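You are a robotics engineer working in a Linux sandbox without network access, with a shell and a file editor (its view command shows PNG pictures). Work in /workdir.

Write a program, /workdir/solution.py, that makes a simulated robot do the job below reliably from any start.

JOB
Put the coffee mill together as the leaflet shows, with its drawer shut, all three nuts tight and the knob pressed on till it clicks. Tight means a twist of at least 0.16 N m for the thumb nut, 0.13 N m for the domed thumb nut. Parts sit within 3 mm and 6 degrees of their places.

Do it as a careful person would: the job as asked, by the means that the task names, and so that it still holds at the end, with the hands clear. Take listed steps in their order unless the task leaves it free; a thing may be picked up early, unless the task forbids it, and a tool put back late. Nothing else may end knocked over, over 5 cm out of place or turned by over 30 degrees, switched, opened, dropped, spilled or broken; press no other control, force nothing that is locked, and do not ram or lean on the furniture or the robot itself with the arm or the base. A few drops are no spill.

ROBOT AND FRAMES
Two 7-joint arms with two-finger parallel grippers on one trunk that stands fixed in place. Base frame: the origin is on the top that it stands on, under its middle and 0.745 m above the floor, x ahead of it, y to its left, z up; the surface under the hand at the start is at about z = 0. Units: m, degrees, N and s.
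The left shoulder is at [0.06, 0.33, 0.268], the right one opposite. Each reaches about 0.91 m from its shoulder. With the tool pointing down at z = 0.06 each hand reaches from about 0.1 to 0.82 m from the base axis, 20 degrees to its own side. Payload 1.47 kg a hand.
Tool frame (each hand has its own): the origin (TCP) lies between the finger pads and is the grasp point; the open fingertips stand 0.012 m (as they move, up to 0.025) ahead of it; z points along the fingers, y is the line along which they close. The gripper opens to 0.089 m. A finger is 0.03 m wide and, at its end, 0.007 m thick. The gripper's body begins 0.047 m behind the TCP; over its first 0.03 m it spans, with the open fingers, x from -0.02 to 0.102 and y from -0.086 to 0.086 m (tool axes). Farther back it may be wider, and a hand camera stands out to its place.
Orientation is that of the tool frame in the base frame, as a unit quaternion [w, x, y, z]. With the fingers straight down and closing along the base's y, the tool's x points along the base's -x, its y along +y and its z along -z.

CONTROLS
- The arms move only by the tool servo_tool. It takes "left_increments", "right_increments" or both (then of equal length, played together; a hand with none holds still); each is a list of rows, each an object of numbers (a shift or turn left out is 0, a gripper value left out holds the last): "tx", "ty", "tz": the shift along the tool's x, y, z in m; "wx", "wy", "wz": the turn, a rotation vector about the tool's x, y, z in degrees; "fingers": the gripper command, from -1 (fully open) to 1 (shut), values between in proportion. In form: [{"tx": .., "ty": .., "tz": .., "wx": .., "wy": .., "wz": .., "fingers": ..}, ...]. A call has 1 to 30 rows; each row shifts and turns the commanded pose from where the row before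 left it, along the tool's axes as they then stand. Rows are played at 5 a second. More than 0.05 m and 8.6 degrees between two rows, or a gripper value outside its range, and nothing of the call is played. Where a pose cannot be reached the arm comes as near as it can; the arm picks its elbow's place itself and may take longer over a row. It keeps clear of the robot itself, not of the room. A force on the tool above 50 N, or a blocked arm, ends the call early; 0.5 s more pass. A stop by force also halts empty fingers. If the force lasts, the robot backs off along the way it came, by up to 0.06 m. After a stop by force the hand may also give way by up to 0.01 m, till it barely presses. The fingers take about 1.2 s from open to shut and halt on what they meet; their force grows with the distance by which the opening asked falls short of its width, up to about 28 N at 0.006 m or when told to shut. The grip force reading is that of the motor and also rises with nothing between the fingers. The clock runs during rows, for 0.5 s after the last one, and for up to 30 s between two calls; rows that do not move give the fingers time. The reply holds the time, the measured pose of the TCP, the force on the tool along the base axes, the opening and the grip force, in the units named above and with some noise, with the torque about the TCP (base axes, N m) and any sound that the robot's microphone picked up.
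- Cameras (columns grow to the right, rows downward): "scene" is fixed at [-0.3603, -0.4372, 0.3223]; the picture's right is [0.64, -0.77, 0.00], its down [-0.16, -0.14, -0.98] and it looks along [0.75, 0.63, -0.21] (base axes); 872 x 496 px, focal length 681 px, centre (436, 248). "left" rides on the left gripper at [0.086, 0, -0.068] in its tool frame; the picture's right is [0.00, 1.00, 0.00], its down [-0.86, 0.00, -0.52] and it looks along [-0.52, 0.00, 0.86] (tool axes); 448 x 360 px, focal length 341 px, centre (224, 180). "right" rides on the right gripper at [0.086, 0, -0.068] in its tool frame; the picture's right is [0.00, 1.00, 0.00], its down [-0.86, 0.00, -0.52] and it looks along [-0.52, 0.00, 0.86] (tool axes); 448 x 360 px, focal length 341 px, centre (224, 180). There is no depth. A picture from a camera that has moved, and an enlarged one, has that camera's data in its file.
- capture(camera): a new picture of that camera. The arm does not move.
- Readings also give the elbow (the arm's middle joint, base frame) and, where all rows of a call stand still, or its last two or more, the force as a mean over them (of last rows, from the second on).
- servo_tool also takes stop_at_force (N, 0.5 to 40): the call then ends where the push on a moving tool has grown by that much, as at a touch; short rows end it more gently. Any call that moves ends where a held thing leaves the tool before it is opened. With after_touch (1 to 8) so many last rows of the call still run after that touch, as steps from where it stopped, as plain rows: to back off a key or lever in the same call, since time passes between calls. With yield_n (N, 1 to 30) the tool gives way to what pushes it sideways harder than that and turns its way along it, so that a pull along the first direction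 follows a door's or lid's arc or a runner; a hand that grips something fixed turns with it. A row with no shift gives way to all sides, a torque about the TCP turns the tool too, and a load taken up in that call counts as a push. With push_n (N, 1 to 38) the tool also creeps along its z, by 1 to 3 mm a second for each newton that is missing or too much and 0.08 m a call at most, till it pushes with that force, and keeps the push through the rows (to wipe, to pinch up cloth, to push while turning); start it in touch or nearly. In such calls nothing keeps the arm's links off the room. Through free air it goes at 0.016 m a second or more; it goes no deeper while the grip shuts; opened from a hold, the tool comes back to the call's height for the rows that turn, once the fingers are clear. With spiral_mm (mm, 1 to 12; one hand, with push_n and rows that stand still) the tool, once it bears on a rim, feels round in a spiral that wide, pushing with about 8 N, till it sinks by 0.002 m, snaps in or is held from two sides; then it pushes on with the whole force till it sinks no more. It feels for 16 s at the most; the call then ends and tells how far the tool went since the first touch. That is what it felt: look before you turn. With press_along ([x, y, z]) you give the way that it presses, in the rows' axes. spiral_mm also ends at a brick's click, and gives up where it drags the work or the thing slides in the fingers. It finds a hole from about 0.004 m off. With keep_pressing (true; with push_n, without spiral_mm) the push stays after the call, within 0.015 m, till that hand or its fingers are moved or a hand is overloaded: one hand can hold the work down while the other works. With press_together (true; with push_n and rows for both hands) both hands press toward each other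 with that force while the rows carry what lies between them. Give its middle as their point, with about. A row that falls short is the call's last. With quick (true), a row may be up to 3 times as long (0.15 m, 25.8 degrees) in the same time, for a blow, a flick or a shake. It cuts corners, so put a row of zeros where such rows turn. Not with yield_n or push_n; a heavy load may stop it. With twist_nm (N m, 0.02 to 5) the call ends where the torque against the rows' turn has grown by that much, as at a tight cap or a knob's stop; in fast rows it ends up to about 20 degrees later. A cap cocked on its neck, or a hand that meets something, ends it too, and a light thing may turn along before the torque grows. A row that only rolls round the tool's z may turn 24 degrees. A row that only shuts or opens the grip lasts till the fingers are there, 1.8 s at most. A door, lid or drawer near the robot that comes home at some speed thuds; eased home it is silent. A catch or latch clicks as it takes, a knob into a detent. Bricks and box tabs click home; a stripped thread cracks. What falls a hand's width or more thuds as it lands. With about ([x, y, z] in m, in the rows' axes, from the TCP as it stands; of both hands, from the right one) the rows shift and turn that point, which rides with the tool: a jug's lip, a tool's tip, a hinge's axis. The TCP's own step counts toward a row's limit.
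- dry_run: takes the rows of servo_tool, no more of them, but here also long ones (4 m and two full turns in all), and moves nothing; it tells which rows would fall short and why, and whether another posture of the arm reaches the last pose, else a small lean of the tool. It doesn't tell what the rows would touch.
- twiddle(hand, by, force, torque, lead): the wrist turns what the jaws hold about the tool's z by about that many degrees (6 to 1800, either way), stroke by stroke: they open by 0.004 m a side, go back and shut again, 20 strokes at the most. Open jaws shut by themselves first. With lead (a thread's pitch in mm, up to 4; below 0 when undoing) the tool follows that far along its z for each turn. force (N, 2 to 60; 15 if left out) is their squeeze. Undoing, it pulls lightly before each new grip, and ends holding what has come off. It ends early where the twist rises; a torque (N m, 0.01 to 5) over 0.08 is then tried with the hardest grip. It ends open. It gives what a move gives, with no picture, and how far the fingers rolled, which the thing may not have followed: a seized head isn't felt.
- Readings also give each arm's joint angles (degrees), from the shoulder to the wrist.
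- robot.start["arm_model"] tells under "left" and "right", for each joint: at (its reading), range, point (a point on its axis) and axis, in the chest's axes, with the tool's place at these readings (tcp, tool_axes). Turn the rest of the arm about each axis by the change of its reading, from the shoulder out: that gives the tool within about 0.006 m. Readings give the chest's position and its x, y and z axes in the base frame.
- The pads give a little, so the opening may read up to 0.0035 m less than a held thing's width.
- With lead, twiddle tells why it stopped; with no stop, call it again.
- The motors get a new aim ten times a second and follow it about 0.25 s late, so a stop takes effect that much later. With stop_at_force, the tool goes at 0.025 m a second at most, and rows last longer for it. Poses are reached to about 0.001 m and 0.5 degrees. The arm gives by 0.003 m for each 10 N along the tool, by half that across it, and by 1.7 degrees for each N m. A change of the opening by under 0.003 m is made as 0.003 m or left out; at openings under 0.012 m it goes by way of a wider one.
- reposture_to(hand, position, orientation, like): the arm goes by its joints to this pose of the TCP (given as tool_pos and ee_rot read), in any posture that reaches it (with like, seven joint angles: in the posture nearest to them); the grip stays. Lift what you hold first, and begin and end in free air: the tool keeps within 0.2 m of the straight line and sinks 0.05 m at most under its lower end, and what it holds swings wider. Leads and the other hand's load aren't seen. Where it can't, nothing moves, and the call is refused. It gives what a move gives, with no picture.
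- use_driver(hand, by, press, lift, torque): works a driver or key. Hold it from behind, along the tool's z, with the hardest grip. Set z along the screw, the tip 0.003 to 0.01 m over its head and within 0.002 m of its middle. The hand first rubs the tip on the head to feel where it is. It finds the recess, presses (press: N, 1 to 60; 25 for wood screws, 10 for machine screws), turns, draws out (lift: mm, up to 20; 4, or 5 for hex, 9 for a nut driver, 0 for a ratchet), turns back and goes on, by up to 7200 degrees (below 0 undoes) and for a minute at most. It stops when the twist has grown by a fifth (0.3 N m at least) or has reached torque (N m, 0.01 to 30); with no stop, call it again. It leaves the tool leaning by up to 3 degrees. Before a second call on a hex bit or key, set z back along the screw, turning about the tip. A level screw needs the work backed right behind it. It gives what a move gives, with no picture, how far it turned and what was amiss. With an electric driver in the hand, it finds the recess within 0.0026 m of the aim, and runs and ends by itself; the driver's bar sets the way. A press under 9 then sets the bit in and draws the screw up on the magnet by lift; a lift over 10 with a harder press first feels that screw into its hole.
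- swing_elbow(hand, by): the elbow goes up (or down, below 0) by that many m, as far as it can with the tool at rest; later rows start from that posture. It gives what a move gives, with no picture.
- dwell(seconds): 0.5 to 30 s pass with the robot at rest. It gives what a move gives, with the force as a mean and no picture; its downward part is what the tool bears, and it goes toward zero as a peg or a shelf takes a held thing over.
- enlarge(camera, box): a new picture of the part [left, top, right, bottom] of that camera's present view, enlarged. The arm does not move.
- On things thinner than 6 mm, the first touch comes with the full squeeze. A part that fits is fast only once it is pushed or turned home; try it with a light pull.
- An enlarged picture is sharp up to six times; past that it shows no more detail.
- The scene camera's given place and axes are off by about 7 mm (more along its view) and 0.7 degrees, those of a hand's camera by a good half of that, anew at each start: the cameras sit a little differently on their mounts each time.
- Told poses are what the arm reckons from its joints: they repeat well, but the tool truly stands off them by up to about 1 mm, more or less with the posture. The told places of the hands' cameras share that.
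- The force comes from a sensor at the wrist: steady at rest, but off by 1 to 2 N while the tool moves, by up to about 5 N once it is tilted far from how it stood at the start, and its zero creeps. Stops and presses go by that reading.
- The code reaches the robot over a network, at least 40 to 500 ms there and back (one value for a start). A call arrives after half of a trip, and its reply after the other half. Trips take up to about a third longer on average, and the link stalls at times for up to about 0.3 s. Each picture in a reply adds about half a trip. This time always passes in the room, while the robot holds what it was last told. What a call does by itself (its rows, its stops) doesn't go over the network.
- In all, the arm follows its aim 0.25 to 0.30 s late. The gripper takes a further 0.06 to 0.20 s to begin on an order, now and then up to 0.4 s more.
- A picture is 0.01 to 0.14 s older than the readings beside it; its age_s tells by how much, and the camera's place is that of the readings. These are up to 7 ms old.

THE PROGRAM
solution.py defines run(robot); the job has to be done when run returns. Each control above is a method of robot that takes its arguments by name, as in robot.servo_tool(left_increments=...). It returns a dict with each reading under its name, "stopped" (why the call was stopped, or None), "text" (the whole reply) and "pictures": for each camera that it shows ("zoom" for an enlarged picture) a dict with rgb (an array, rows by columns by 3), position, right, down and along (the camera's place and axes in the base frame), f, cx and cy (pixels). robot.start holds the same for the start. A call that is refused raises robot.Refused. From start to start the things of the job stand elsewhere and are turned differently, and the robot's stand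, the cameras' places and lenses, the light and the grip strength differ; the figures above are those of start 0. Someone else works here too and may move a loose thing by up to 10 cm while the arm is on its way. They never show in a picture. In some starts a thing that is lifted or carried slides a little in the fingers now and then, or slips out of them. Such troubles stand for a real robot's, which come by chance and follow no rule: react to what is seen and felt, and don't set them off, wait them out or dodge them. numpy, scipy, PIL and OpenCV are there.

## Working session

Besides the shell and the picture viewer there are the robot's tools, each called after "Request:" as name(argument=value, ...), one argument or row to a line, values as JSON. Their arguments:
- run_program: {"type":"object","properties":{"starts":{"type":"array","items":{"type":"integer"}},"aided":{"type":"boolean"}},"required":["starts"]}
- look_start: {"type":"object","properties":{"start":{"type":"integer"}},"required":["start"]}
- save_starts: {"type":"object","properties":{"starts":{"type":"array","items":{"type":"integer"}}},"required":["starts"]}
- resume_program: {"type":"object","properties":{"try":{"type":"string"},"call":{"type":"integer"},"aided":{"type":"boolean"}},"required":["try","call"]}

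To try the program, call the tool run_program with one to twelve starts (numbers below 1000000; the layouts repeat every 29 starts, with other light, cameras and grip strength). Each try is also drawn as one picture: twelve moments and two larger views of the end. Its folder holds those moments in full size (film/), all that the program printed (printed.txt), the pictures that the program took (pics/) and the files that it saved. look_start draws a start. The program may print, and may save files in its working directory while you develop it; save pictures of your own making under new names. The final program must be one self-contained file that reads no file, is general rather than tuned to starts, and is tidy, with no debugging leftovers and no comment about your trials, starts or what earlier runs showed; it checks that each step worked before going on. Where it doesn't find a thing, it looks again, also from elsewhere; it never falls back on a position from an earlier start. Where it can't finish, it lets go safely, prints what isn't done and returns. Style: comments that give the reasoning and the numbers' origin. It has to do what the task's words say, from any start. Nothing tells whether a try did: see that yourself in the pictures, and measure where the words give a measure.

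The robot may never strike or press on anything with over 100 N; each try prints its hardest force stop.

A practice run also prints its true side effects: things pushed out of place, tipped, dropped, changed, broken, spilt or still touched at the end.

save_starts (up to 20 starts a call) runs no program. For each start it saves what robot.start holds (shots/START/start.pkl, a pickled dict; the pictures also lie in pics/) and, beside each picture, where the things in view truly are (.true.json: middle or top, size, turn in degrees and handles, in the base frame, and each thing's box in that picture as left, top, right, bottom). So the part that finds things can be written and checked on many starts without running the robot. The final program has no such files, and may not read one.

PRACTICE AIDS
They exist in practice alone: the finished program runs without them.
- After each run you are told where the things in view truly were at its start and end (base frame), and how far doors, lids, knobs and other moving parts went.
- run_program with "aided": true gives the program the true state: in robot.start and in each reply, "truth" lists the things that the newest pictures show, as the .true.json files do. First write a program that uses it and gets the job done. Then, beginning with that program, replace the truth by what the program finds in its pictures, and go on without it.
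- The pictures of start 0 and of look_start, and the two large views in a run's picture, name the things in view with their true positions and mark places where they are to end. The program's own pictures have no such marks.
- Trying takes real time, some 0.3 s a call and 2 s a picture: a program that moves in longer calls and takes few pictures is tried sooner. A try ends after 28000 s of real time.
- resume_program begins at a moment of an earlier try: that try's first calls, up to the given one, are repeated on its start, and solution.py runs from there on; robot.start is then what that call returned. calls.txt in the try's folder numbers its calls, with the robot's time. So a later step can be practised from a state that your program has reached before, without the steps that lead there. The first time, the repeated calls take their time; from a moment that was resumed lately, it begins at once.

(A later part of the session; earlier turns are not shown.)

```bash
cd /workdir; cat src/g_work.py
```

```text
# ---------------------------------------------------------------------------------------------
# The two hands in the scene: getting about, looking, picking up and putting down.
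# ---------------------------------------------------------------------------------------------
class Bench:
    def __init__(self, robot):
        readings = dict(robot.start)
        self.hands = [Hand(robot, name, readings) for name in ("right", "left")]
        self.scene = Scene(kit(), [hand.shoulder for hand in self.hands])

    def other(self, hand):
        return self.hands[hand is self.hands[0]]

    def hand_for(self, point):
        """The hand on whose side of the case the point lies."""
        return self.hands[int(point[1] > self.scene.case.pose[1, 3])]

    def round_about(self, hand, *but):
        return self.scene.solids(hand.part, *but) + self.other(hand).solids()

    # ---- getting about ----

    def routes(self, hand, goal, free):
        """Ways to the goal, the lower ones first: straight up, by the joints through some postures, and straight down.

        Long straight moves would wind the spare joint up little by little, till the arm sticks.
        """
        def above(end, top):
            # Where something overhangs, the way up or down goes aslant.
            slants = 0.4 * max(0.0, top - end[2, 3]) * np.array([0 * X, X, -X, Y, -Y])
            poses = (shift(slant) @ raised(end, top) for slant in slants)
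            return next((pose for pose in poses if all(map(free, between(end, pose, 18)))), None)

        start = hand.pose
        lowest_top = min(start[2, 3], goal[2, 3])
        if norm(start[:2, 3] - goal[:2, 3]) > 130:
            # On a long way a load is kept low, in case it falls, but above the cloths.
            lowest_top = max(lowest_top, 120) if hand.part else CRUISING
        for unwind, top in itertools.product((False, True), lowest_top + np.array([0, 30, 65, 110, 160, 220, 290])):
            up, over = above(start, top), above(goal, top)
            if up is None or over is None:
                continue
            first, last = hand.joints.solve(up, hand.read("joint angles")), hand.plain_posture(over)
            if first is not None and last is not None:
                # With the upper arm upright, the first and third joints can undo each other.
                upright = [[first[0] + k * first[2], 0, (1 - k) * first[2], 100, 0, 80, first[6]] for k in (0, 1)]
                yield up, np.array([first, *upright * unwind, last])

    def travel(self, hand, goal):
        """Takes the hand, with what it holds, to the goal by the first way that is free."""
        points, solids, ends = hand.points(), self.round_about(hand), (hand.pose, goal)
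        room = [gap(apply(end, points), solids) for end in ends]

        def free(pose):
            # Close to the ends the way can't be wider than it is there.
            away = [norm(pose[:2, 3] - end[:2, 3]) + 2 * apart(pose, end)[1] for end in ends]
            need = min(20, *(min(r - 1, r / 2, 5) + 0.3 * a for r, a in zip(room, away))) - 0.5
            return gap(apply(pose, points), solids, need + 1) > need

        far, turned = apart(*ends)
        if far < 130 and turned < 20 and all(map(free, between(*ends, 15))) and hand.reaches(goal):
            return hand.move(goal, 25.0)
        refusals = 0
        for up, postures in self.routes(hand, goal, free):
            across = np.vstack([np.linspace(a, b, int(norm(b - a) / 4) + 2) for a, b in zip(postures, postures[1:])])
            way = map(hand.joints.forward, across)
            if refusals < 4 and all(map(free, way)) and all(hand.keeps_off(angles, solids) for angles in across[1:-1]):
                if apart(hand.pose, up)[0] > 3:
                    hand.move(up, 25.0 if hand.part else 40.0)
                if not all(map(hand.reposture, postures[1:])):
                    refusals += 1
                    trace("refused", postures)
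                elif apart(hand.pose, goal)[0] < 3:
                    return None
                elif hand.reaches(goal):
                    return self.descend(hand, goal)
                else:
                    break
        raise Setback(f"the {hand.name} hand has no free way")

    def descend(self, hand, goal):
        """The last of the way down is felt, since something may have been moved there."""
        start, back = hand.pose, (hand.pose - goal)[:3, 3]
        low = np.clip(130 - apply(goal, hand.points())[:, 2].min(), 0, back[2])
        low *= low > 10
        if back[2] > low + 3:
            hand.move(shift(back * low / back[2]) @ goal, 25.0 if hand.part else 40.0)
        if low and hand.feel(goal, 8.0, 5.0):
            hand.move(raised(start, CRUISING), 25.0)
            raise Obstructed(goal[:3, 3])

    def park(self, hand):
        if apart(hand.pose, hand.parking)[0] > 20:
            self.travel(hand, hand.parking)

    # ---- looking ----

    def view(self, hand, target, distance, bearing, pitch, unlike=(), blockers=(), watching=False):
        """Brings the camera about so far from the target, from another side than the pictures `unlike`.

        The other hand goes out of the way first, unless what it holds is to be watched.
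        """
        other, options = self.other(hand), []
        if watching:
            around, bearings, pitches = apply(other.part.pose, other.part.shape.skin[:30]), 36, (0, -14, 14, 26)
        else:
            around, bearings, pitches = target + 12.0 * np.array([X, -X, Y, -Y, Z]), 18, (0, -14, 14)
            self.park(other)
        for farther, round_by, steeper in itertools.product((0, 50, -40), range(-180, 180, 360 // bearings), pitches):
            tool = camera_pose(target, distance + farther, bearing + round_by, pitch + steeper)
            eye = (tool @ CAMERA)[:3, 3]
            cost = 0.6 * hand.strain(tool) + (steeper / 20) ** 2 + (farther / 70) ** 2
            cost += (round_by / (200 if watching else 70)) ** 2
            cost += sum((max(0, 38 - angle(eye - target, p.eye - target)) / 9) ** 2 for p in unlike)
            options.append((cost, tool, eye))
        options = [option for option in sorted(options, key=lambda o: o[0])[:5 * bearings] if option[0] < np.inf]

        def hidden(eye):
            behind = [shape.hides(apply(inv(at), around), apply(inv(at), eye)) for shape, at in blockers]
            return 20 * np.any(behind, axis=0).mean() ** 1.5

        tries, other_arm = 0, other.joints.bones(other.read("joint angles"))
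        for _, tool, _ in sorted(options, key=lambda o: o[0] + hidden(o[2])):
            if tries < 8 and gap(apply(tool, hand.points()), self.round_about(hand), 30) > 25:
                try:
                    if hand.keeps_from(tool, other_arm):
                        return self.travel(hand, tool)
                except Setback:
                    tries += 1
        raise Setback(f"the {hand.name} hand finds no place to look from")

    def look_twice(self, hand, shots, blockers, watching=False):
        """For each shot (target, radius), enlarged pictures from two sides.

        A part in the other hand is seen from low down, where that hand hides least of it.
        """
        (point, radius), views = shots[0], []
        for _ in range(2):
            self.view(hand, point, max(250, 2.6 * radius), twist_of(hand.pose), 35 if watching else 59,
                      [pictures[0] for pictures in views], blockers, watching)
            views.append([hand.look(*shot) for shot in shots])
        return [list(series) for series in zip(*views)]

    def look_closer(self, point, radius, blockers=None):
        blockers = self.scene.blockers() if blockers is None else blockers
        return self.look_twice(self.hand_for(point), [(point, radius)], blockers)[0]

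    def look_sideways(self, hand, shots):
        """Pictures (target, radius) from where the hand is and from either side, without turning it.

        Seen like this, what is left of the camera's error is the same for a part and for its seat.
        """
        home, pictures = hand.pose, [[hand.look(*shot)] for shot in shots]
        points, solids, angles = hand.points(), self.round_about(hand), hand.read("joint angles")
        for aside in (1, -1):
            for offset in ((0, 50, -10), (0, 45, -45), (-30, 30, -40), (30, 20, -50)):
                goal = home @ shift(*np.multiply(offset, (1, aside, 1)))
                way = np.vstack([apply(pose, points) for pose in between(hand.pose, goal, 15)[1:]])
                if hand.keeps_off(hand.joints.solve(goal, angles), solids) and gap(way, solids) > 6:
                    hand.move(goal, within=np.inf)  # a picture is as good from wherever the arm gets to
                    for series, shot in zip(pictures, shots):
                        series.append(hand.look(*shot))
                    break
        self.travel(hand, home)
        return pictures

    def survey(self, distance=340, pitch=75, rows=(230, 450)):
        """Whole pictures of all the table within reach, each hand taking its side."""
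        pictures = {}
        for hand, columns in zip(self.hands, ((-370, -230, -90, 50), (520, 380, 240, 100))):
            pictures[hand] = []
            for i, y in enumerate(columns):
                for x in rows[::1 if i % 2 else -1]:
                    target = np.array([x, y, 0.0])
                    bearing = heading(target - hand.shoulder) + 45 * hand.side
                    self.view(hand, target, distance, hand.side * max(0, hand.side * bearing), pitch)
                    pictures[hand].append(hand.look())
        return pictures

    def get_bearings(self):
        """Surveys the table and finds out how the hands' cameras sit."""
        pictures, tips = self.survey(), {}
        for hand in self.hands[::-1]:
            hand.wood = wood_colour(pictures[hand])
            self.view(hand, np.array([230.0, 90.0, 0.0]), 380, 30 * hand.side, 59)
            shots = [hand.look(apply(hand.pose, (0, y, 0)), 27) for y in (-48, 48)]
            hand.open_to(30)
            hand.wait(0.2)
            shots.append(hand.look(apply(hand.pose, (0, 0, 10)), 30))
            hand.open_to(FULL_OPEN)
            tips[hand] = [(pose, picture) for picture in shots for _, pose in picture.blockers]
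            for picture in shots:
                picture.blockers = []
            hand.mount = rough_mount(tips[hand])
            for picture in pictures[hand]:
                picture.wood = hand.wood
                picture.set_mount(hand.mount)
        everything = sum(pictures.values(), [])
        if not self.scene.find_case(everything):
            raise Setback("the case wasn't found")
        for hand in self.hands:
            top, of_case = apply(self.scene.case.pose, (0, 0, CASE_TOP)), []
            for distance, bearing, pitch in ((230, 0, 59), (370, 0, 70), (330, 70, 50), (270, 140, 70)):
                self.view(hand, top, distance, hand.side * bearing, pitch)
                of_case.append(hand.look(top, 120))
            self.scene.case.pose, hand.mount = calibrate(hand.mount, self.scene.case.pose, of_case, tips[hand])
            trace("mount", hand.name, hand.mount[:3, 3], rotvec(hand.mount), self.scene.case.pose[:3, 3], agreement(CASE, self.scene.case.pose, of_case))
            for picture in pictures[hand]:
                picture.set_mount(hand.mount)
        self.scene.find_surroundings(everything)
        self.scene.find_parts(everything, self.look_closer)
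        self.scene.find_heaps()

    def look_on_mill(self, part, point):
        """Looks for a part that has come to lie on the mill: at that point, and where its colours show."""
        shape, tilts = part.shape, (0, 40 if part.shape.period else 180)
        pictures = self.look_closer(apply(self.scene.case.pose, 110 * Z), 105, [])
        self.measure_case(pictures)
        blockers = self.scene.blockers()
        levels = [stuff_maps(pictures, height, blockers) for height in (CASE_TOP + 8, 115, 138)]
        for maps in levels:
            maps[~footprint(CASE, self.scene.case.pose, 10)] = 0
        for spot in (None, *spots(shape, levels, 3)):
            if spot is not None:
                point = apply(guesses(shape, spot, pictures, tilts, blockers, heights=(60, 160))[0], shape.middle)
            heights = point[2] - shape.radius - 12, point[2] + 12
            close = self.look_closer(point, shape.radius + 18)
            sure, pose = recognise(shape, point[:2], close, tilts, blockers, heights)
            trace("on mill", part.name, point, round(sure, 2), show=(close, [(shape, pose)]))
            if sure > 0.5:
                part.pose = pose
                return True
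        return False

    def look_round(self, point):
        """Whole pictures of the table round that point, from three sides."""
        hand, pictures = self.hand_for(point), []
        for _ in range(3):
            self.view(hand, point * [1, 1, 0], 400, twist_of(hand.pose), 72, pictures)
            pictures.append(hand.look())
        return pictures

    def take_stock(self, point):
        """Checks the places of the case and the loose parts near that point, and finds those that have been moved."""
        scene, pictures = self.scene, self.look_round(point)
        if norm(scene.case.pose[:2, 3] - point[:2]) < 260:
            top = apply(scene.case.pose, CASE_TOP * Z)
            if not self.measure_case(self.look_closer(top, 110, [])):
                self.look_for(scene.case, top)
        for part in scene.parts:
            if part.pose is None or part.due is not None or any(hand.part is part for hand in self.hands):
                continue
            blockers = scene.blockers(part)
            views = best_views(pictures, part.middle, blockers)
            if views and settle(part.shape, [part.pose], views, blockers, (2, 2, 2, 3, 3, 3))[0] < 0.35:
                part.lose()
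        scene.find_parts(pictures, self.look_closer)

    def look_for(self, thing, point):
        """Finds a part, or the case, that isn't where it was: first round that point, then all over the table."""
        scene = self.scene
        over_mill = thing is not scene.case and norm(point[:2] - scene.case.pose[:2, 3]) < 130 and point[2] > 60
        for survey in (None, (340, 75, (230, 450)), (400, 62, (190, 490))):
            pictures = sum(self.survey(*survey).values(), []) if survey else self.look_round(point)
            if thing is scene.case and scene.find_case(pictures):
                return
            if over_mill and not survey and self.look_on_mill(thing, point):
                return
            scene.find_parts(pictures, self.look_closer)
            if thing is not scene.case and thing.pose is not None:
                return
        raise Lost(f"the {thing.name} is nowhere to be seen")

    def measure(self, part, pictures, slack=None, start=None):
        """Fits a part anew, from its known pose or from `start`, and gives the belief with the pose."""
        shape, blockers, start = part.shape, self.scene.blockers(part), part.pose if start is None else start
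< truncated lines 276-310 >
...t.pose = plan.hand, part.shape, plan.start
        trace("plan", part.name, plan.hand.name, round(plan.cost, 1), "tilt", round(angle((part.pose @ plan.grip)[:3, 2], -Z)), "grip", plan.grip[:3, 3], plan.spread)
        part.failures.append((hand, part.pose @ plan.grip))
        self.park(self.other(hand))
        self.travel(hand, part.pose @ plan.grip @ shift(z=-STAND_OFF))
        hand.open_to(plan.width + plan.spread)
        pictures, = self.look_sideways(hand, [(part.middle, shape.radius + 8)])
        sure, pose = self.measure(part, pictures)
        trace("before pick", round(sure, 2), apply(pose, shape.middle) - part.middle, round(tilt_of(pose), 1), show=(pictures, [(shape, pose)]))
        tool = pose @ plan.grip
        far, turned = apart(tool, part.pose @ plan.grip)
        part.pose = pose
        if sure < 0.45 or far > 6 or turned > 10:
            part.failures.pop()
            part.pose = self.scene.rested(shape, pose)
            if sure < 0.45:
                part.lose()
            raise Setback(f"the {part.name} isn't where it was")
        hand.move(tool @ shift(z=-STAND_OFF), step=15.0)
        blocked = hand.feel(tool, 6.0, 5.0)
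        if not blocked or apart(hand.pose, tool)[0] < 2:
            hand.align(hand.pose @ shift(z=-0.7) if blocked else tool)
            hand.open_to(0)
            hand.wait(0.2)
        trace("gripped", blocked, hand.opening, plan.width, hand.read("wrist_force"))
        # The pads give by up to 3.5 mm.
        if not max(plan.width - 4.5, 0.4) < hand.opening < plan.width + 2.5:
            hand.open_to(plan.width + plan.spread)
            hand.move(hand.pose @ shift(z=-STAND_OFF), step=15.0)
            raise Setback(f"the grip on the {part.name} failed")
        # The shutting fingers draw the part to their middle.
        hand.hold = shift(y=-(inv(hand.pose) @ tool)[1, 3]) @ inv(hand.pose) @ pose
        hand.part, hand.gripped, hand.doubt = part, hand.opening, False
        hand.last_seen = self.see_in_hand(hand, hand.hold, slack=(2, 1, 2, 3, 6, 3))
        part.failures.pop()
        hand.move(shift(z=20) @ hand.pose, step=8.0)

    def see_in_hand(self, hand, near, slack=(2, 0.2, 2, 0.5, 6, 1)):
        """The belief in the held part's pose as the hand's camera shows it, and that pose in the tool frame.

        Between flat pads a part mostly slides in their plane, and swings round the line across them.
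        """
        shape = hand.part.shape
        picture = hand.look(apply(hand.pose @ near, shape.middle), shape.radius + 10)
        tool = picture.tool
        picture.blockers = fingers(tool, hand.opening) + self.scene.blockers(hand.part)
        pose = fit(shape, tool @ near, [picture], (2.5, 1.5, 1, 0.6, 0.4, 0.3), slack, (), tool[:3, :3])
        sure = agreement(shape, pose, [picture])
        trace("in hand", round(sure, 2), apply(inv(tool) @ pose, shape.middle) - apply(near, shape.middle), rotvec(inv(tool) @ pose @ inv(near)), show=([picture], [(shape, pose)]))
        return sure, inv(tool) @ pose

    def has_slid(self, hand):
        """Whether the held part looks otherwise than before.  One picture places it to about 0.7 mm and 1.5 degrees."""
        sure_before, before = hand.last_seen
        sure, seen = self.see_in_hand(hand, before)
        centre = shift(hand.part.shape.middle)
        far, turned = apart(seen @ centre, before @ centre)
        return sure < 0.85 * sure_before or far > 1.5 or turned > 3.5

    def watch(self, hand, shots):
        """Measures with the other hand's camera how the part is held, and gives that camera's pictures of the shots.

        What is left of that camera's error is then the same for the part and for its seat.
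        """
        part, shape, tool = hand.part, hand.part.shape, hand.pose
        blockers = self.scene.blockers(part)
        series = self.look_twice(self.other(hand), [(part.middle, shape.radius + 25), *shots], blockers + hand.solids(), True)
        self.park(self.other(hand))
        for picture in sum(series, []):
            picture.blockers += hand.solids()
        pads, found = apply(tool, (tip_ahead(hand.opening) - 8) * Z), []
        shifts = lattice(2, (-30, 30), (0, 0), (-10, 30)) @ tool[:3, :3].T
        for swung, rolled in itertools.product(range(-40, 41, 8), (0, -8, 8) if shape.period else (0,)):
            pose = spun(part.pose, pads, tool[:3, :3] @ (0, swung, rolled))
            merit = scan(shape, pose, shifts, series[0], 1.8, blockers)
            found.append((merit.max(), shift(shifts[merit.argmax()]) @ pose))
        starts = [part.pose] + [pose for _, pose in sorted(found, key=lambda f: -f[0])[:4]]
        sure, pose = max((self.measure(part, series[0], (3, 3, 3, 6, 6, 6), start) for start in starts), key=lambda f: f[0])
        trace("watched", round(sure, 2), (apply(pose, shape.middle) - part.middle) @ tool[:3, :3], rotvec(inv(tool) @ pose @ inv(part.pose) @ tool), show=(series[0], [(shape, pose)]))
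        if sure < 0.45:
            raise Setback(f"the {part.name} wasn't made out in the fingers")
        part.pose, hand.hold = pose, inv(tool) @ pose
        hand.last_seen = self.see_in_hand(hand, hand.hold, slack=(2, 1, 2, 3, 6, 3))
        return series[1:]

    # ---- putting down ----

    def hover(self, hand, seat, index):
        """Brings the held part over its seat, and measures both.

        It comes in so high that a part which has slid down in the fingers still clears the mill.
        """
        def go(step):
            self.travel(hand, seat.pose(index, step) @ inv(hand.hold))

        scene, part, planned = self.scene, hand.part, hand.hold
        go(seat.way[0])
        if seat.base not in scene.mill:
            return
        shots = [(seat.pose(index)[:3, 3], part.shape.radius + 12), (apply(scene.case.pose, CASE_TOP * Z), 110)]
        hand.doubt = hand.doubt or self.has_slid(hand)
        if not hand.doubt:
            go(seat.way[1])
            close, wide = self.look_sideways(hand, shots)
            hand.doubt = not self.measure_case(wide, part)  # a large part may hide the case
        if hand.doubt:
            close, wide = self.watch(hand, shots)
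            if not self.measure_case(wide, part):
                self.find_case_again()
        self.measure_seat(seat, close, part)
        far, turned = apart(*(hold @ shift(part.shape.middle) for hold in (hand.hold, planned)))
        if (far > 2.5 or turned > 4) and not self.planner(part).plan(seat, indices=[index]):
            raise Setback(f"the {part.name} has slid too far in the fingers")
        go(seat.way[1])

    def measure_seat(self, seat, pictures, part):
        """What is beside the base rests on it, which settles its height; from one side, height and depth look alike."""
        moved = np.zeros(3)
        for thing in (seat.base, *seat.beside):
            slack = (1, 1, 1 if thing is seat.base else 0.05, 0.01, 0.01, 2 if thing.shape in (CRANK, BRIDGE) else 0.01)
            blockers = self.scene.blockers(thing, part)
            pose = fit(thing.shape, shift(moved) @ thing.pose, pictures, (2.5, 1.5, 1, 0.6, 0.4), slack, blockers)
            moved = (pose - thing.pose)[:3, 3]
            trace("base", thing.name, round(agreement(thing.shape, pose, pictures, blockers), 2), moved, rotvec(pose @ inv(thing.pose))[2], (inv(self.scene.case.pose) @ pose)[:3, 3], show=(pictures, [(thing.shape, pose)]))
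            if thing is self.scene.case:
                self.scene.move_mill(pose)
            thing.pose = pose

    def lower(self, hand, seat, index):
        """Lowers the held part on to its seat by feel.  If it stops on the rim, it is tried round about."""
        def tool(step):
            return aside @ seat.pose(index, step) @ inv(hand.hold)

        def short():
            return (hand.pose - tool(np.eye(4)))[2, 3]

        def give_up(why):
            hand.doubt = True
            hand.move(raised(hand.pose, tool(seat.way[-2])[2, 3]), 8.0)
            raise Setback(f"the {part.name} {why}")

        part, aside, on_mill = hand.part, np.eye(4), seat.base in self.scene.mill
        hand.align(tool(seat.way[-2]))
        met = hand.feel(tool(seat.way[-1]), 4.0, 5.0)
        if on_mill and not hand.doubt and self.has_slid(hand):
            give_up("has slid in the fingers")
        if not met:
            hand.align(tool(seat.way[-1]))
            if on_mill:
                hand.last_seen = self.see_in_hand(hand, hand.last_seen[1])
            met = hand.feel(tool(shift(z=-seat.beyond)), 4.0, 3.0)
        trace("fed", met, (hand.pose - tool(np.eye(4)))[:3, 3])
        if not on_mill:
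            return
        if not part.shape.period and 0.6 * seat.rim < short() < seat.rim - 1.2:
            # It is caught in a chamfer.  Twisting turns the friction aside, so that the slope can guide it in.
            twists = 2.5 * np.cumsum([0] + [1] * 4 + [-1] * 8 + [1] * 4)
            way = [shift(z=-0.25 * i) @ spun(hand.pose, part.middle, by * Z) for i, by in enumerate(twists)]
            hand.servo(rows_along(way) + [{}, {}], stop_at_force=8.0)
            trace("twisted", (hand.pose - tool(np.eye(4)))[:3, 3], hand.read("wrist_force"))
        for by, round_by in feeling_round(part.shape, hand.doubt):
            if short() < 0.6 * seat.rim:
                break
            hand.move(shift(z=2.5) @ hand.pose)
            if self.has_slid(hand):
                break
            aside = shift(by) @ spun(np.eye(4), apply(seat.pose(index), part.shape.middle), round_by * Z)
            hand.align(tool(shift(z=short())))
            hand.feel(tool(shift(z=-seat.beyond)), 4.0, 2.0)
            trace("felt round", by, round_by, (hand.pose - tool(np.eye(4)))[:3, 3], hand.read("wrist_force"))
        if short() > 0.6 * seat.rim:
            part.failures.append((hand, tool(None)))
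            give_up("doesn't go on")
        # It is in.  What is left is to level it, or to get it past a tight spot.
        if apart(hand.pose, tool(None))[1] > 4 or short() > 2:
            hand.feel(shift(z=-1) @ tool(None), 6.0, 1.0)
            trace("home", (hand.pose - tool(None))[:3, 3], apart(hand.pose, tool(None))[1], hand.read("wrist_force"))

    def let_go(self, hand):
        part, tool = hand.part, hand.pose
        _, spread = room_to_grip(tool, hand.gripped, [], self.scene.solids(part))
        hand.part = None
        hand.open_to(hand.gripped + (spread or 7))
        hand.move(tool @ shift(z=-STAND_OFF), step=12.0)

    def planner(self, part, pose=None):
        return Planner(self.scene, self.hands, part, part.pose if pose is None else pose)

    def rests(self, part, keep_off):
        """Ways to set the part down, each as its cost, a seat on the table, and the poses that the part settles in.

        Leaning fingers reach the table before a small part does.  Then it is let go 15 degrees askew, short
        of the 21 at which a nut on its rim tips over, or else from a little above, where it may bounce.
        """
        def at(spot, pose, drop=0.0):
            return shift(spot + (drop - lowest(shape, pose)) * Z - apply(pose, shape.middle) * [1, 1, 0]) @ pose

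        def suits(place):
            if not on_map(free, apply(place, shape.skin[:200])).all():
                return False
            # To stand the part up, a hand has to come leaning halfway over from its top.
            leaning = shift(place[:3, 3]) @ turn(Z, heading(place[:, 2])) @ turn(Y, 45)
            strains = (hand.strain(leaning @ turn(Z, spin) @ DOWN) for hand in self.hands for spin in (0, 180))
            return abs(tilt_of(place) - 90) > 45 or min(strains) < 1.6

        shape, table, tilt = part.shape, Thing("table", None, np.eye(4)), tilt_of(part.pose)
        spots_free, free = self.scene.free_spots(part, keep_off)
        choices = [(spots_free, [np.eye(4)] * (shape is not SPINDLE), 0.0),
                   (spots_free, [turn(axis, 90) for axis in ((Y, -Y, X, -X) if shape.period else (Y,))], 5.0 * (tilt < 45))]
        if tilt > 135:
            # What is upside down is best turned over from a board.
            elsewhere = [spot for spot in spots_free if norm((spot - part.middle)[:2]) > 50]
            choices.append(([spot for spot in elsewhere if spot[2] > 0] or elsewhere, [turn(Y, 180)], 0.0))
        manners = [(0.0, 0.0, [0])] + [(1.0, 0.0, [-15, 15]), (2.5, 6.0, [0])] * (shape in (NUT, DOME, WHEEL, RING))
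        for where, attitudes, loss in choices:
            ways = itertools.product(where, any_way_round(np.eye(4)), attitudes)
            ways = [(spot, spin, pose) for spot, spin, pose in ways if suits(at(spot, spin @ pose))]
            for risk, drop, skews in manners:
                places = [at(spot, spin @ turn(Y, skew) @ pose, drop) for spot, spin, pose in ways for skew in skews]
                seat = Seat(table, places, [(0, 0, 35), (0, 0, 6)], beyond=0.0 if drop else 4.0)
                yield loss + risk, seat, [at(spot, spin @ pose) for spot, spin, pose in ways for _ in skews]

    def resting_plan(self, planner, keep_off, most=COSTLIEST, goal=None):
        """The best seat on the table with its plan.  If the part is to go on to a goal, that has to be possible too.

        Failing that, it will do if the part then lies much nearer to upright, or is easier to turn over.
        """
        part, best, second_best = planner.part, (None, None), (None, None)
        for extra, seat, settled in self.rests(part, keep_off):
            fresh = list(range(len(settled)))
            for _ in range(16 if part.shape.period else 6):
                plan = planner.plan(seat, most - extra, fresh)
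                if not plan:
                    break
                pose = settled[plan.index]
                fresh = [i for i in fresh if np.any(np.greater(apart(settled[i], pose), (45, 35)))]
                onward = self.planner(part, pose).plan(goal, most) if goal else plan
                if onward:
                    best, most = (seat, plan), max(plan.cost + extra, onward.cost) - 0.7
                elif not second_best[0] and not tilt_of(part.pose) - 40 < tilt_of(pose) < 135:
                    second_best = seat, plan
                if most < 4:
                    return best
        return best if best[0] or most < COSTLIEST else second_best

    def look_again(self, part):
        """A part that is set down may roll or tip, so it is looked for anew where it was let go."""
        scene, shape, middle = self.scene, part.shape, part.middle
        part.lose()
        pictures, blockers = self.look_closer(middle, shape.radius + 22), scene.blockers()
        sure, pose = recognise(shape, middle[:2], pictures, (0, 20 if shape.period else 180), blockers)
        trace("set down", part.name, round(sure, 2), apply(pose, shape.middle) - middle, round(tilt_of(pose)), show=(pictures, [(shape, pose)]))
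        if sure > scene.SURE:
            part.pose = scene.rested(shape, pose)
```

```bash
cd /workdir; sed -n 276,311p src/g_work.py; echo ......; cat src/f_grip.py
```

```text
        pose = fit(shape, start, pictures, (4, 3, 2, 1.5, 1.2, 0.8, 0.6), slack, blockers)
        pose = levelled(shape, pose, pictures, blockers)
        sure = agreement(shape, pose, pictures, blockers)
        if not shape.period:
            # Any turn of a round part on its axis is an accident of the fit.
            pose[:3, :3] = (turn(swing(part.pose[:3, 2], pose[:3, 2])) @ part.pose)[:3, :3]
        return sure, pose

    def measure_case(self, pictures, *but):
        """Fits the case anew, and with it all that is on it.  Tells whether it is still about where it was."""
        scene = self.scene
        blockers = scene.blockers(scene.case, *but)
        pose = fit(CASE, scene.case.pose, pictures, (6, 4, 3, 2, 1.2, 0.8, 0.6), (5, 5, 2, 0.1, 0.1, 3), blockers)
        sure = agreement(CASE, pose, pictures, blockers)
        trace("case", round(sure, 2), (pose - scene.case.pose)[:3, 3], rotvec(pose @ inv(scene.case.pose))[2], show=(pictures, [(CASE, pose)]))
        if sure > 0.45:
            scene.move_mill(pose)
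        return sure > 0.45

    def find_case_again(self):
        self.look_for(self.scene.case, apply(self.scene.case.pose, CASE_TOP * Z))
        raise Setback("the case has moved")

    def look_at_mill(self, hand, focus, radius):
        """Measures the case from where the empty hand is, and gives enlarged pictures of the focus."""
        shots = [(focus, radius), (apply(self.scene.case.pose, CASE_TOP * Z), 110)]
        close, wide = self.look_sideways(hand, shots)
        if not self.measure_case(wide) and not self.measure_case(self.look_closer(*shots[1], [])):
            self.find_case_again()
        return close

    # ---- picking up ----

    def pick(self, part, plan):
        hand, shape, part.pose = plan.hand, part.shape, plan.start
        trace("plan", part.name, plan.hand.name, round(plan.cost, 1), "tilt", round(angle((part.pose @ plan.grip)[:3, 2], -Z)), "grip", plan.grip[:3, 3], plan.spread)
......
# ---------------------------------------------------------------------------------------------
# Choosing a grip that suits both where a part lies and where it is to go.
# ---------------------------------------------------------------------------------------------
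class Site:
    """Where pads can bear on a part: along a line `band` long, on two sides `width` apart.

    The pose lies midway, with y across the pads and z along the line, down through the part.
    """

    def __init__(self, at, width, band, cost=0.0, on_ends=False):
        """Pads on the ends of a round part cover its hole, so they only serve to move it about the table."""
        self.pose, self.width, self.band, self.cost, self.on_ends = at @ DOWN, width, band, cost, on_ends
        self.leans = (-30, 0, 30) if on_ends else range(-165, 181, 15)

    def grips(self, lean):
        """Tool poses in the part's frame, with their costs.  Deep and central grips hold best."""
        line = np.linspace(-0.5, 0.5, 21) * self.band
        across, along = line * np.sin(np.radians(lean)), line * np.cos(np.radians(lean))
        corners = itertools.product((-13, 13), (2, 3.5))  # for leaning fingers, on what is as low as 10 mm
        for x, depth in (*itertools.product((0, -6, 6, -10, 10), (2, 3.5, 5, 6.5, 8.5, 11, 15, 20)), *corners):
            covered = self.band * np.mean((np.abs(x - across) < 14) & (depth - along > PAD_END))
            if covered > min(4.0, 0.55 * self.band):
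                cost = 2 * max(0.0, 1 - covered / min(self.band, 16)) + 0.5 * (x / 10) ** 2 + (3 / depth) ** 2
                yield self.cost + cost, self.pose @ turn(Y, lean) @ shift(-x, 0, depth - tip_ahead(self.width))


class Seat:
    """Where a part is to go: poses on a base that are all as good, and the way in as shifts from them."""

    def __init__(self, base, places, way, rim=0.0, rest=0.0, beyond=4.0, lean=np.eye(4), beside=()):
        """`rest` is how far above its place the part comes to rest, if it must then be screwed or pressed.

        The hand feels for that up to `beyond` lower.  A part that misses its hole stops `rim` higher.
        On the way, the part is turned by `lean`.  `beside` are other things that the places depend on.
        """
        self.base, self.places, self.way = base, places, [shift(step) for step in np.array(way, float)]
        self.rim, self.rest, self.beyond, self.lean, self.beside = rim, rest, beyond, lean, beside

    def pose(self, index, step=None):
        """The part's pose at that step of the way, or at its end."""
        end = shift(z=self.rest) @ self.places[index]
        return self.base.pose @ (end if step is None else step @ end @ self.lean)

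    def sweep(self, index, points, step):
        """Where points (in the part's frame) pass on the way in."""
        way = [self.pose(index, at) for at in (*self.way, None)]
        return np.vstack([apply(p, points) for a, b in zip(way, way[1:]) for p in between(a, b, step)])


def any_way_round(pose):
    return [pose @ turn(Z, spin) for spin in range(0, 360, 15)]


Plan = collections.namedtuple("Plan", "cost hand start grip width spread index")
COSTLIEST = 16.0  # a plan that is easy in every way costs under 1, and each awkward thing adds some 2 to 4
STAND_OFF = 45.0  # the hand comes in along its fingers from that far back


def feeling_round(shape, widely):
    """The shifts and turns with which a part that bears on a rim is tried.

    With play and chamfers, each try covers about 1 mm round it.  A long part is also turned by as much at its ends.
    """
    for radius, bearings in ((1.2, (0, 180, 90, 270)), (2.2, (45, 225, 135, 315, 0, 180, 90, 270)))[:1 + widely]:
        for bearing in bearings:
            yield radius * turn(Z, bearing)[:3, 0], 0.0
        for sign in (1, -1) if shape.period else ():
            yield np.zeros(3), sign * np.degrees(radius / shape.radius)


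def tightness(least):
    """The cost of passing that near to something.  Things are located to about 0.5 mm."""
    return np.inf if least < 1.0 else (max(0.0, 4.5 - least) / 2.5) ** 2


def room_to_grip(tool, width, own, solids):
    """The cost, and how much wider than the part the fingers should be as they come or go."""
    cost = tightness(gap(apply(tool, hull(round(width + 2))), solids, 5))
    if cost == np.inf:
        return np.inf, 0
    choices = []
    for spread, penalty in ((14, 0.0), (8, 0.4)):
        points = hull(round(min(width + spread, FULL_OPEN)))
        sweep = np.vstack([apply(tool @ shift(z=-back), points) for back in (0, 6, 14, 26, STAND_OFF)])
        choices.append((max(cost, tightness(gap(sweep, solids + own, 5))) + penalty, spread))
        if choices[-1][0] <= cost + 0.4:
            break
    return min(choices)


class Choice:
    """The poses of a part in which one grip could be taken, or let go, the cheapest first.

    Room is costly to work out.  So it is left out at first, then bounded, and then worked out for one pose at a time.
    """

    def __init__(self, strains, bounds, judge):
        self.strains, self.bounds, self.judge = strains, bounds, judge
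        self.ranking = [(min(strains.values(), default=np.inf), None, None)]  # cost, index and spread

    def refine(self):
        _, index, _ = self.ranking.pop(0)
        if index is None:
            indices = list(self.strains)
            costs = [self.strains[i] + tightness(least) for i, least in zip(indices, self.bounds(indices))]
            self.ranking = sorted(zip(costs, indices, itertools.repeat(None))) + [(np.inf, np.inf, None)]
        elif index in self.strains:
            room, spread = self.judge(index)
            bisect.insort(self.ranking, (self.strains.get(index, np.inf) + room, index, spread))


class Planner:
    """Finds the best way to take a part and bring it to a seat without letting go."""

    def __init__(self, scene, hands, part, pose):
        self.scene, self.part, self.solids = scene, part, scene.solids(part)
        # With its y level, a round part that lies offers a grip in which both fingers are equally high.
        self.starts = [pose] if part.shape.period else any_way_round(pose @ turn(Z, heading(pose[2, :2])))
        self.offers = []  # each with a hand, a grip that stands for several like ones, and those with their choices
        for hand in hands:
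            if hand.part is part and pose is part.pose:
                held = Choice({0: 0.0}, lambda _: [np.inf], lambda _: (0.0, 0))
                self.offers = [(hand, inv(hand.hold), False, [(0.0, inv(hand.hold), hand.gripped, held)])]
                return
            for site in part.sites:
                for lean in site.leans:
                    rough = site.pose @ turn(Y, lean) @ shift(z=-15)
                    if strains := self.strains(hand, rough, dict(enumerate(self.starts))):
                        grips = [(cost, grip, site.width, self.choice(hand, grip, site.width, self.starts, strains))
                                 for cost, grip in site.grips(lean)]
                        self.offers.append((hand, rough, site.on_ends, grips))

    def strains(self, hand, grip, poses):
        """How awkward the grip is at each of the poses that it can reach."""
        return {i: strain for i, pose in poses.items() if (strain := self.part.awkwardness(hand, pose @ grip)) < np.inf}

    def choice(self, hand, grip, width, poses, strains, seat=None):
        shape, points = self.part.shape, hull(round(width + 2))

        def bounds(indices):
            if not indices or not seat and shape.distance(apply(grip, points)).min() < 0.2:
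                return []
            return gap_bounds([poses[i] @ grip for i in indices], sketch(round(width + 2)), self.solids)

        def judge(index):
            tool = poses[index] @ grip
            # A part that is held already can be let go, however near it has slid to the fingers.
            own = [] if hand.part is self.part and len(self.offers) == 1 else [(shape, poses[index])]
            room, spread = room_to_grip(tool, width, own, self.solids)
            if seat and room < np.inf:
                room = max(room, tightness(gap(seat.sweep(index, apply(grip, points), 12), self.solids, 5)))
            back = tool @ shift(z=-STAND_OFF)
            way = [seat.pose(index, seat.way[i]) @ grip for i in (0, -2)] if seat else [raised(back, CRUISING)]
            if room < np.inf and not all(hand.fits(pose, self.solids) for pose in (tool, back, *way)):
                del strains[index]  # the like grips share this table, and would fail as well
            return room, spread

        return Choice(strains, bounds, judge)

    def plan(self, seat, most=COSTLIEST, indices=None):
        """The best plan, if one costs under `most`, for any of the seat's places or for those listed."""
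        scene, part, queue = self.scene, self.part, []
        loose, places = scene.blockers(part, *scene.mill), [seat.pose(i) for i in range(len(seat.places))]
        free = {i: places[i] for i in (range(len(places)) if indices is None else indices)
                if seat.base not in scene.mill or gap(seat.sweep(i, part.shape.skin[:700], 8) + 4 * Z, loose) > 2}
        for hand, rough, on_ends, grips in self.offers:
            grips = [grip for grip in grips if grip[0] + grip[3].ranking[0][0] < most]
            strains = self.strains(hand, rough, free) if grips and not (on_ends and seat.base in scene.mill) else {}
            for cost, grip, width, picking in grips * bool(strains):
                placing = self.choice(hand, grip, width, places, strains, seat)
                queue.append((0.0, len(queue), cost, hand, grip, width, picking, placing))
        while queue and queue[0][0] < most:
            _, *offer = heapq.heappop(queue)
            _, cost, hand, grip, width, picking, placing = offer
            (taking, start, spread), (leaving, index, judged) = picking.ranking[0], placing.ranking[0]
            total = cost + taking + leaving
            if total < most and (not queue or total <= queue[0][0]):
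                if spread is not None and judged is not None:
                    return Plan(total, hand, self.starts[start], grip, width, spread, index)
                (picking if spread is None else placing).refine()
            heapq.heappush(queue, (total, *offer))
        return None


def kit():
    """The parts in the leaflet's order, each with the places where it can be gripped."""
    def across(at, width, band, cost=0.0):
        return [Site(at @ turn(Z, spin), width, band, cost) for spin in (0, 180)]

    def round_by(radius, low, high, cost=0.0):
        return [Site(shift(z=(low + high) / 2), 2 * radius, high - low, cost)]

    def by_ends(length):
        return [Site(shift(z=length / 2) @ turn(Y, -90) @ turn(Z, spin), length, 4, 0.5, on_ends=True) for spin in (90, -90)]

    return [
        Thing("drawer", DRAWER, sites=[site for x in (20, 30, 45) for site in across(shift(x, 0, 24), 56, 18)]),
        Thing("spindle", SPINDLE, sites=round_by(4.9, 66, 88) + round_by(4.9, 46, 68, 0.3)),
        Thing("burr ring", RING, sites=round_by(23, 17, 27)),
        # The hopper is wider than the fingers open.  Flat pads on its curved wall stay 5.6 mm apart.
        Thing("hopper", HOPPER, sites=across(shift(0, 43, 38), 5.6, 8) + round_by(27, 0, 13, 1.0)),
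        Thing("bridge bar", BRIDGE, sites=across(shift(z=3.9) @ turn(Z, 90), 22, 7.8)),
        *(Thing("thumb nut", NUT, sites=round_by(11.6, 4, 14) + by_ends(14)) for _ in range(2)),
        *(Thing("half lid", LID, sites=[Site(at, 13.8, 9) for at in any_way_round(shift(26.7, 0, 20.5))]) for _ in range(2)),
        Thing("notched wheel", WHEEL, sites=round_by(16.6, 0, 11.8) + by_ends(11.8)),
        Thing("crank", CRANK, sites=across(shift(29, 0, 7.4), 11.6, 7) + across(shift(55, 0, 7.4), 11.6, 7, 1.0)
              + across(shift(z=5.5), 22, 11, 1.5)),
        Thing("domed nut", DOME, sites=round_by(10.6, 0, 12) + by_ends(20.8)),
        Thing("knob", KNOB, sites=round_by(13.4, 15, 28) + by_ends(36))]
```

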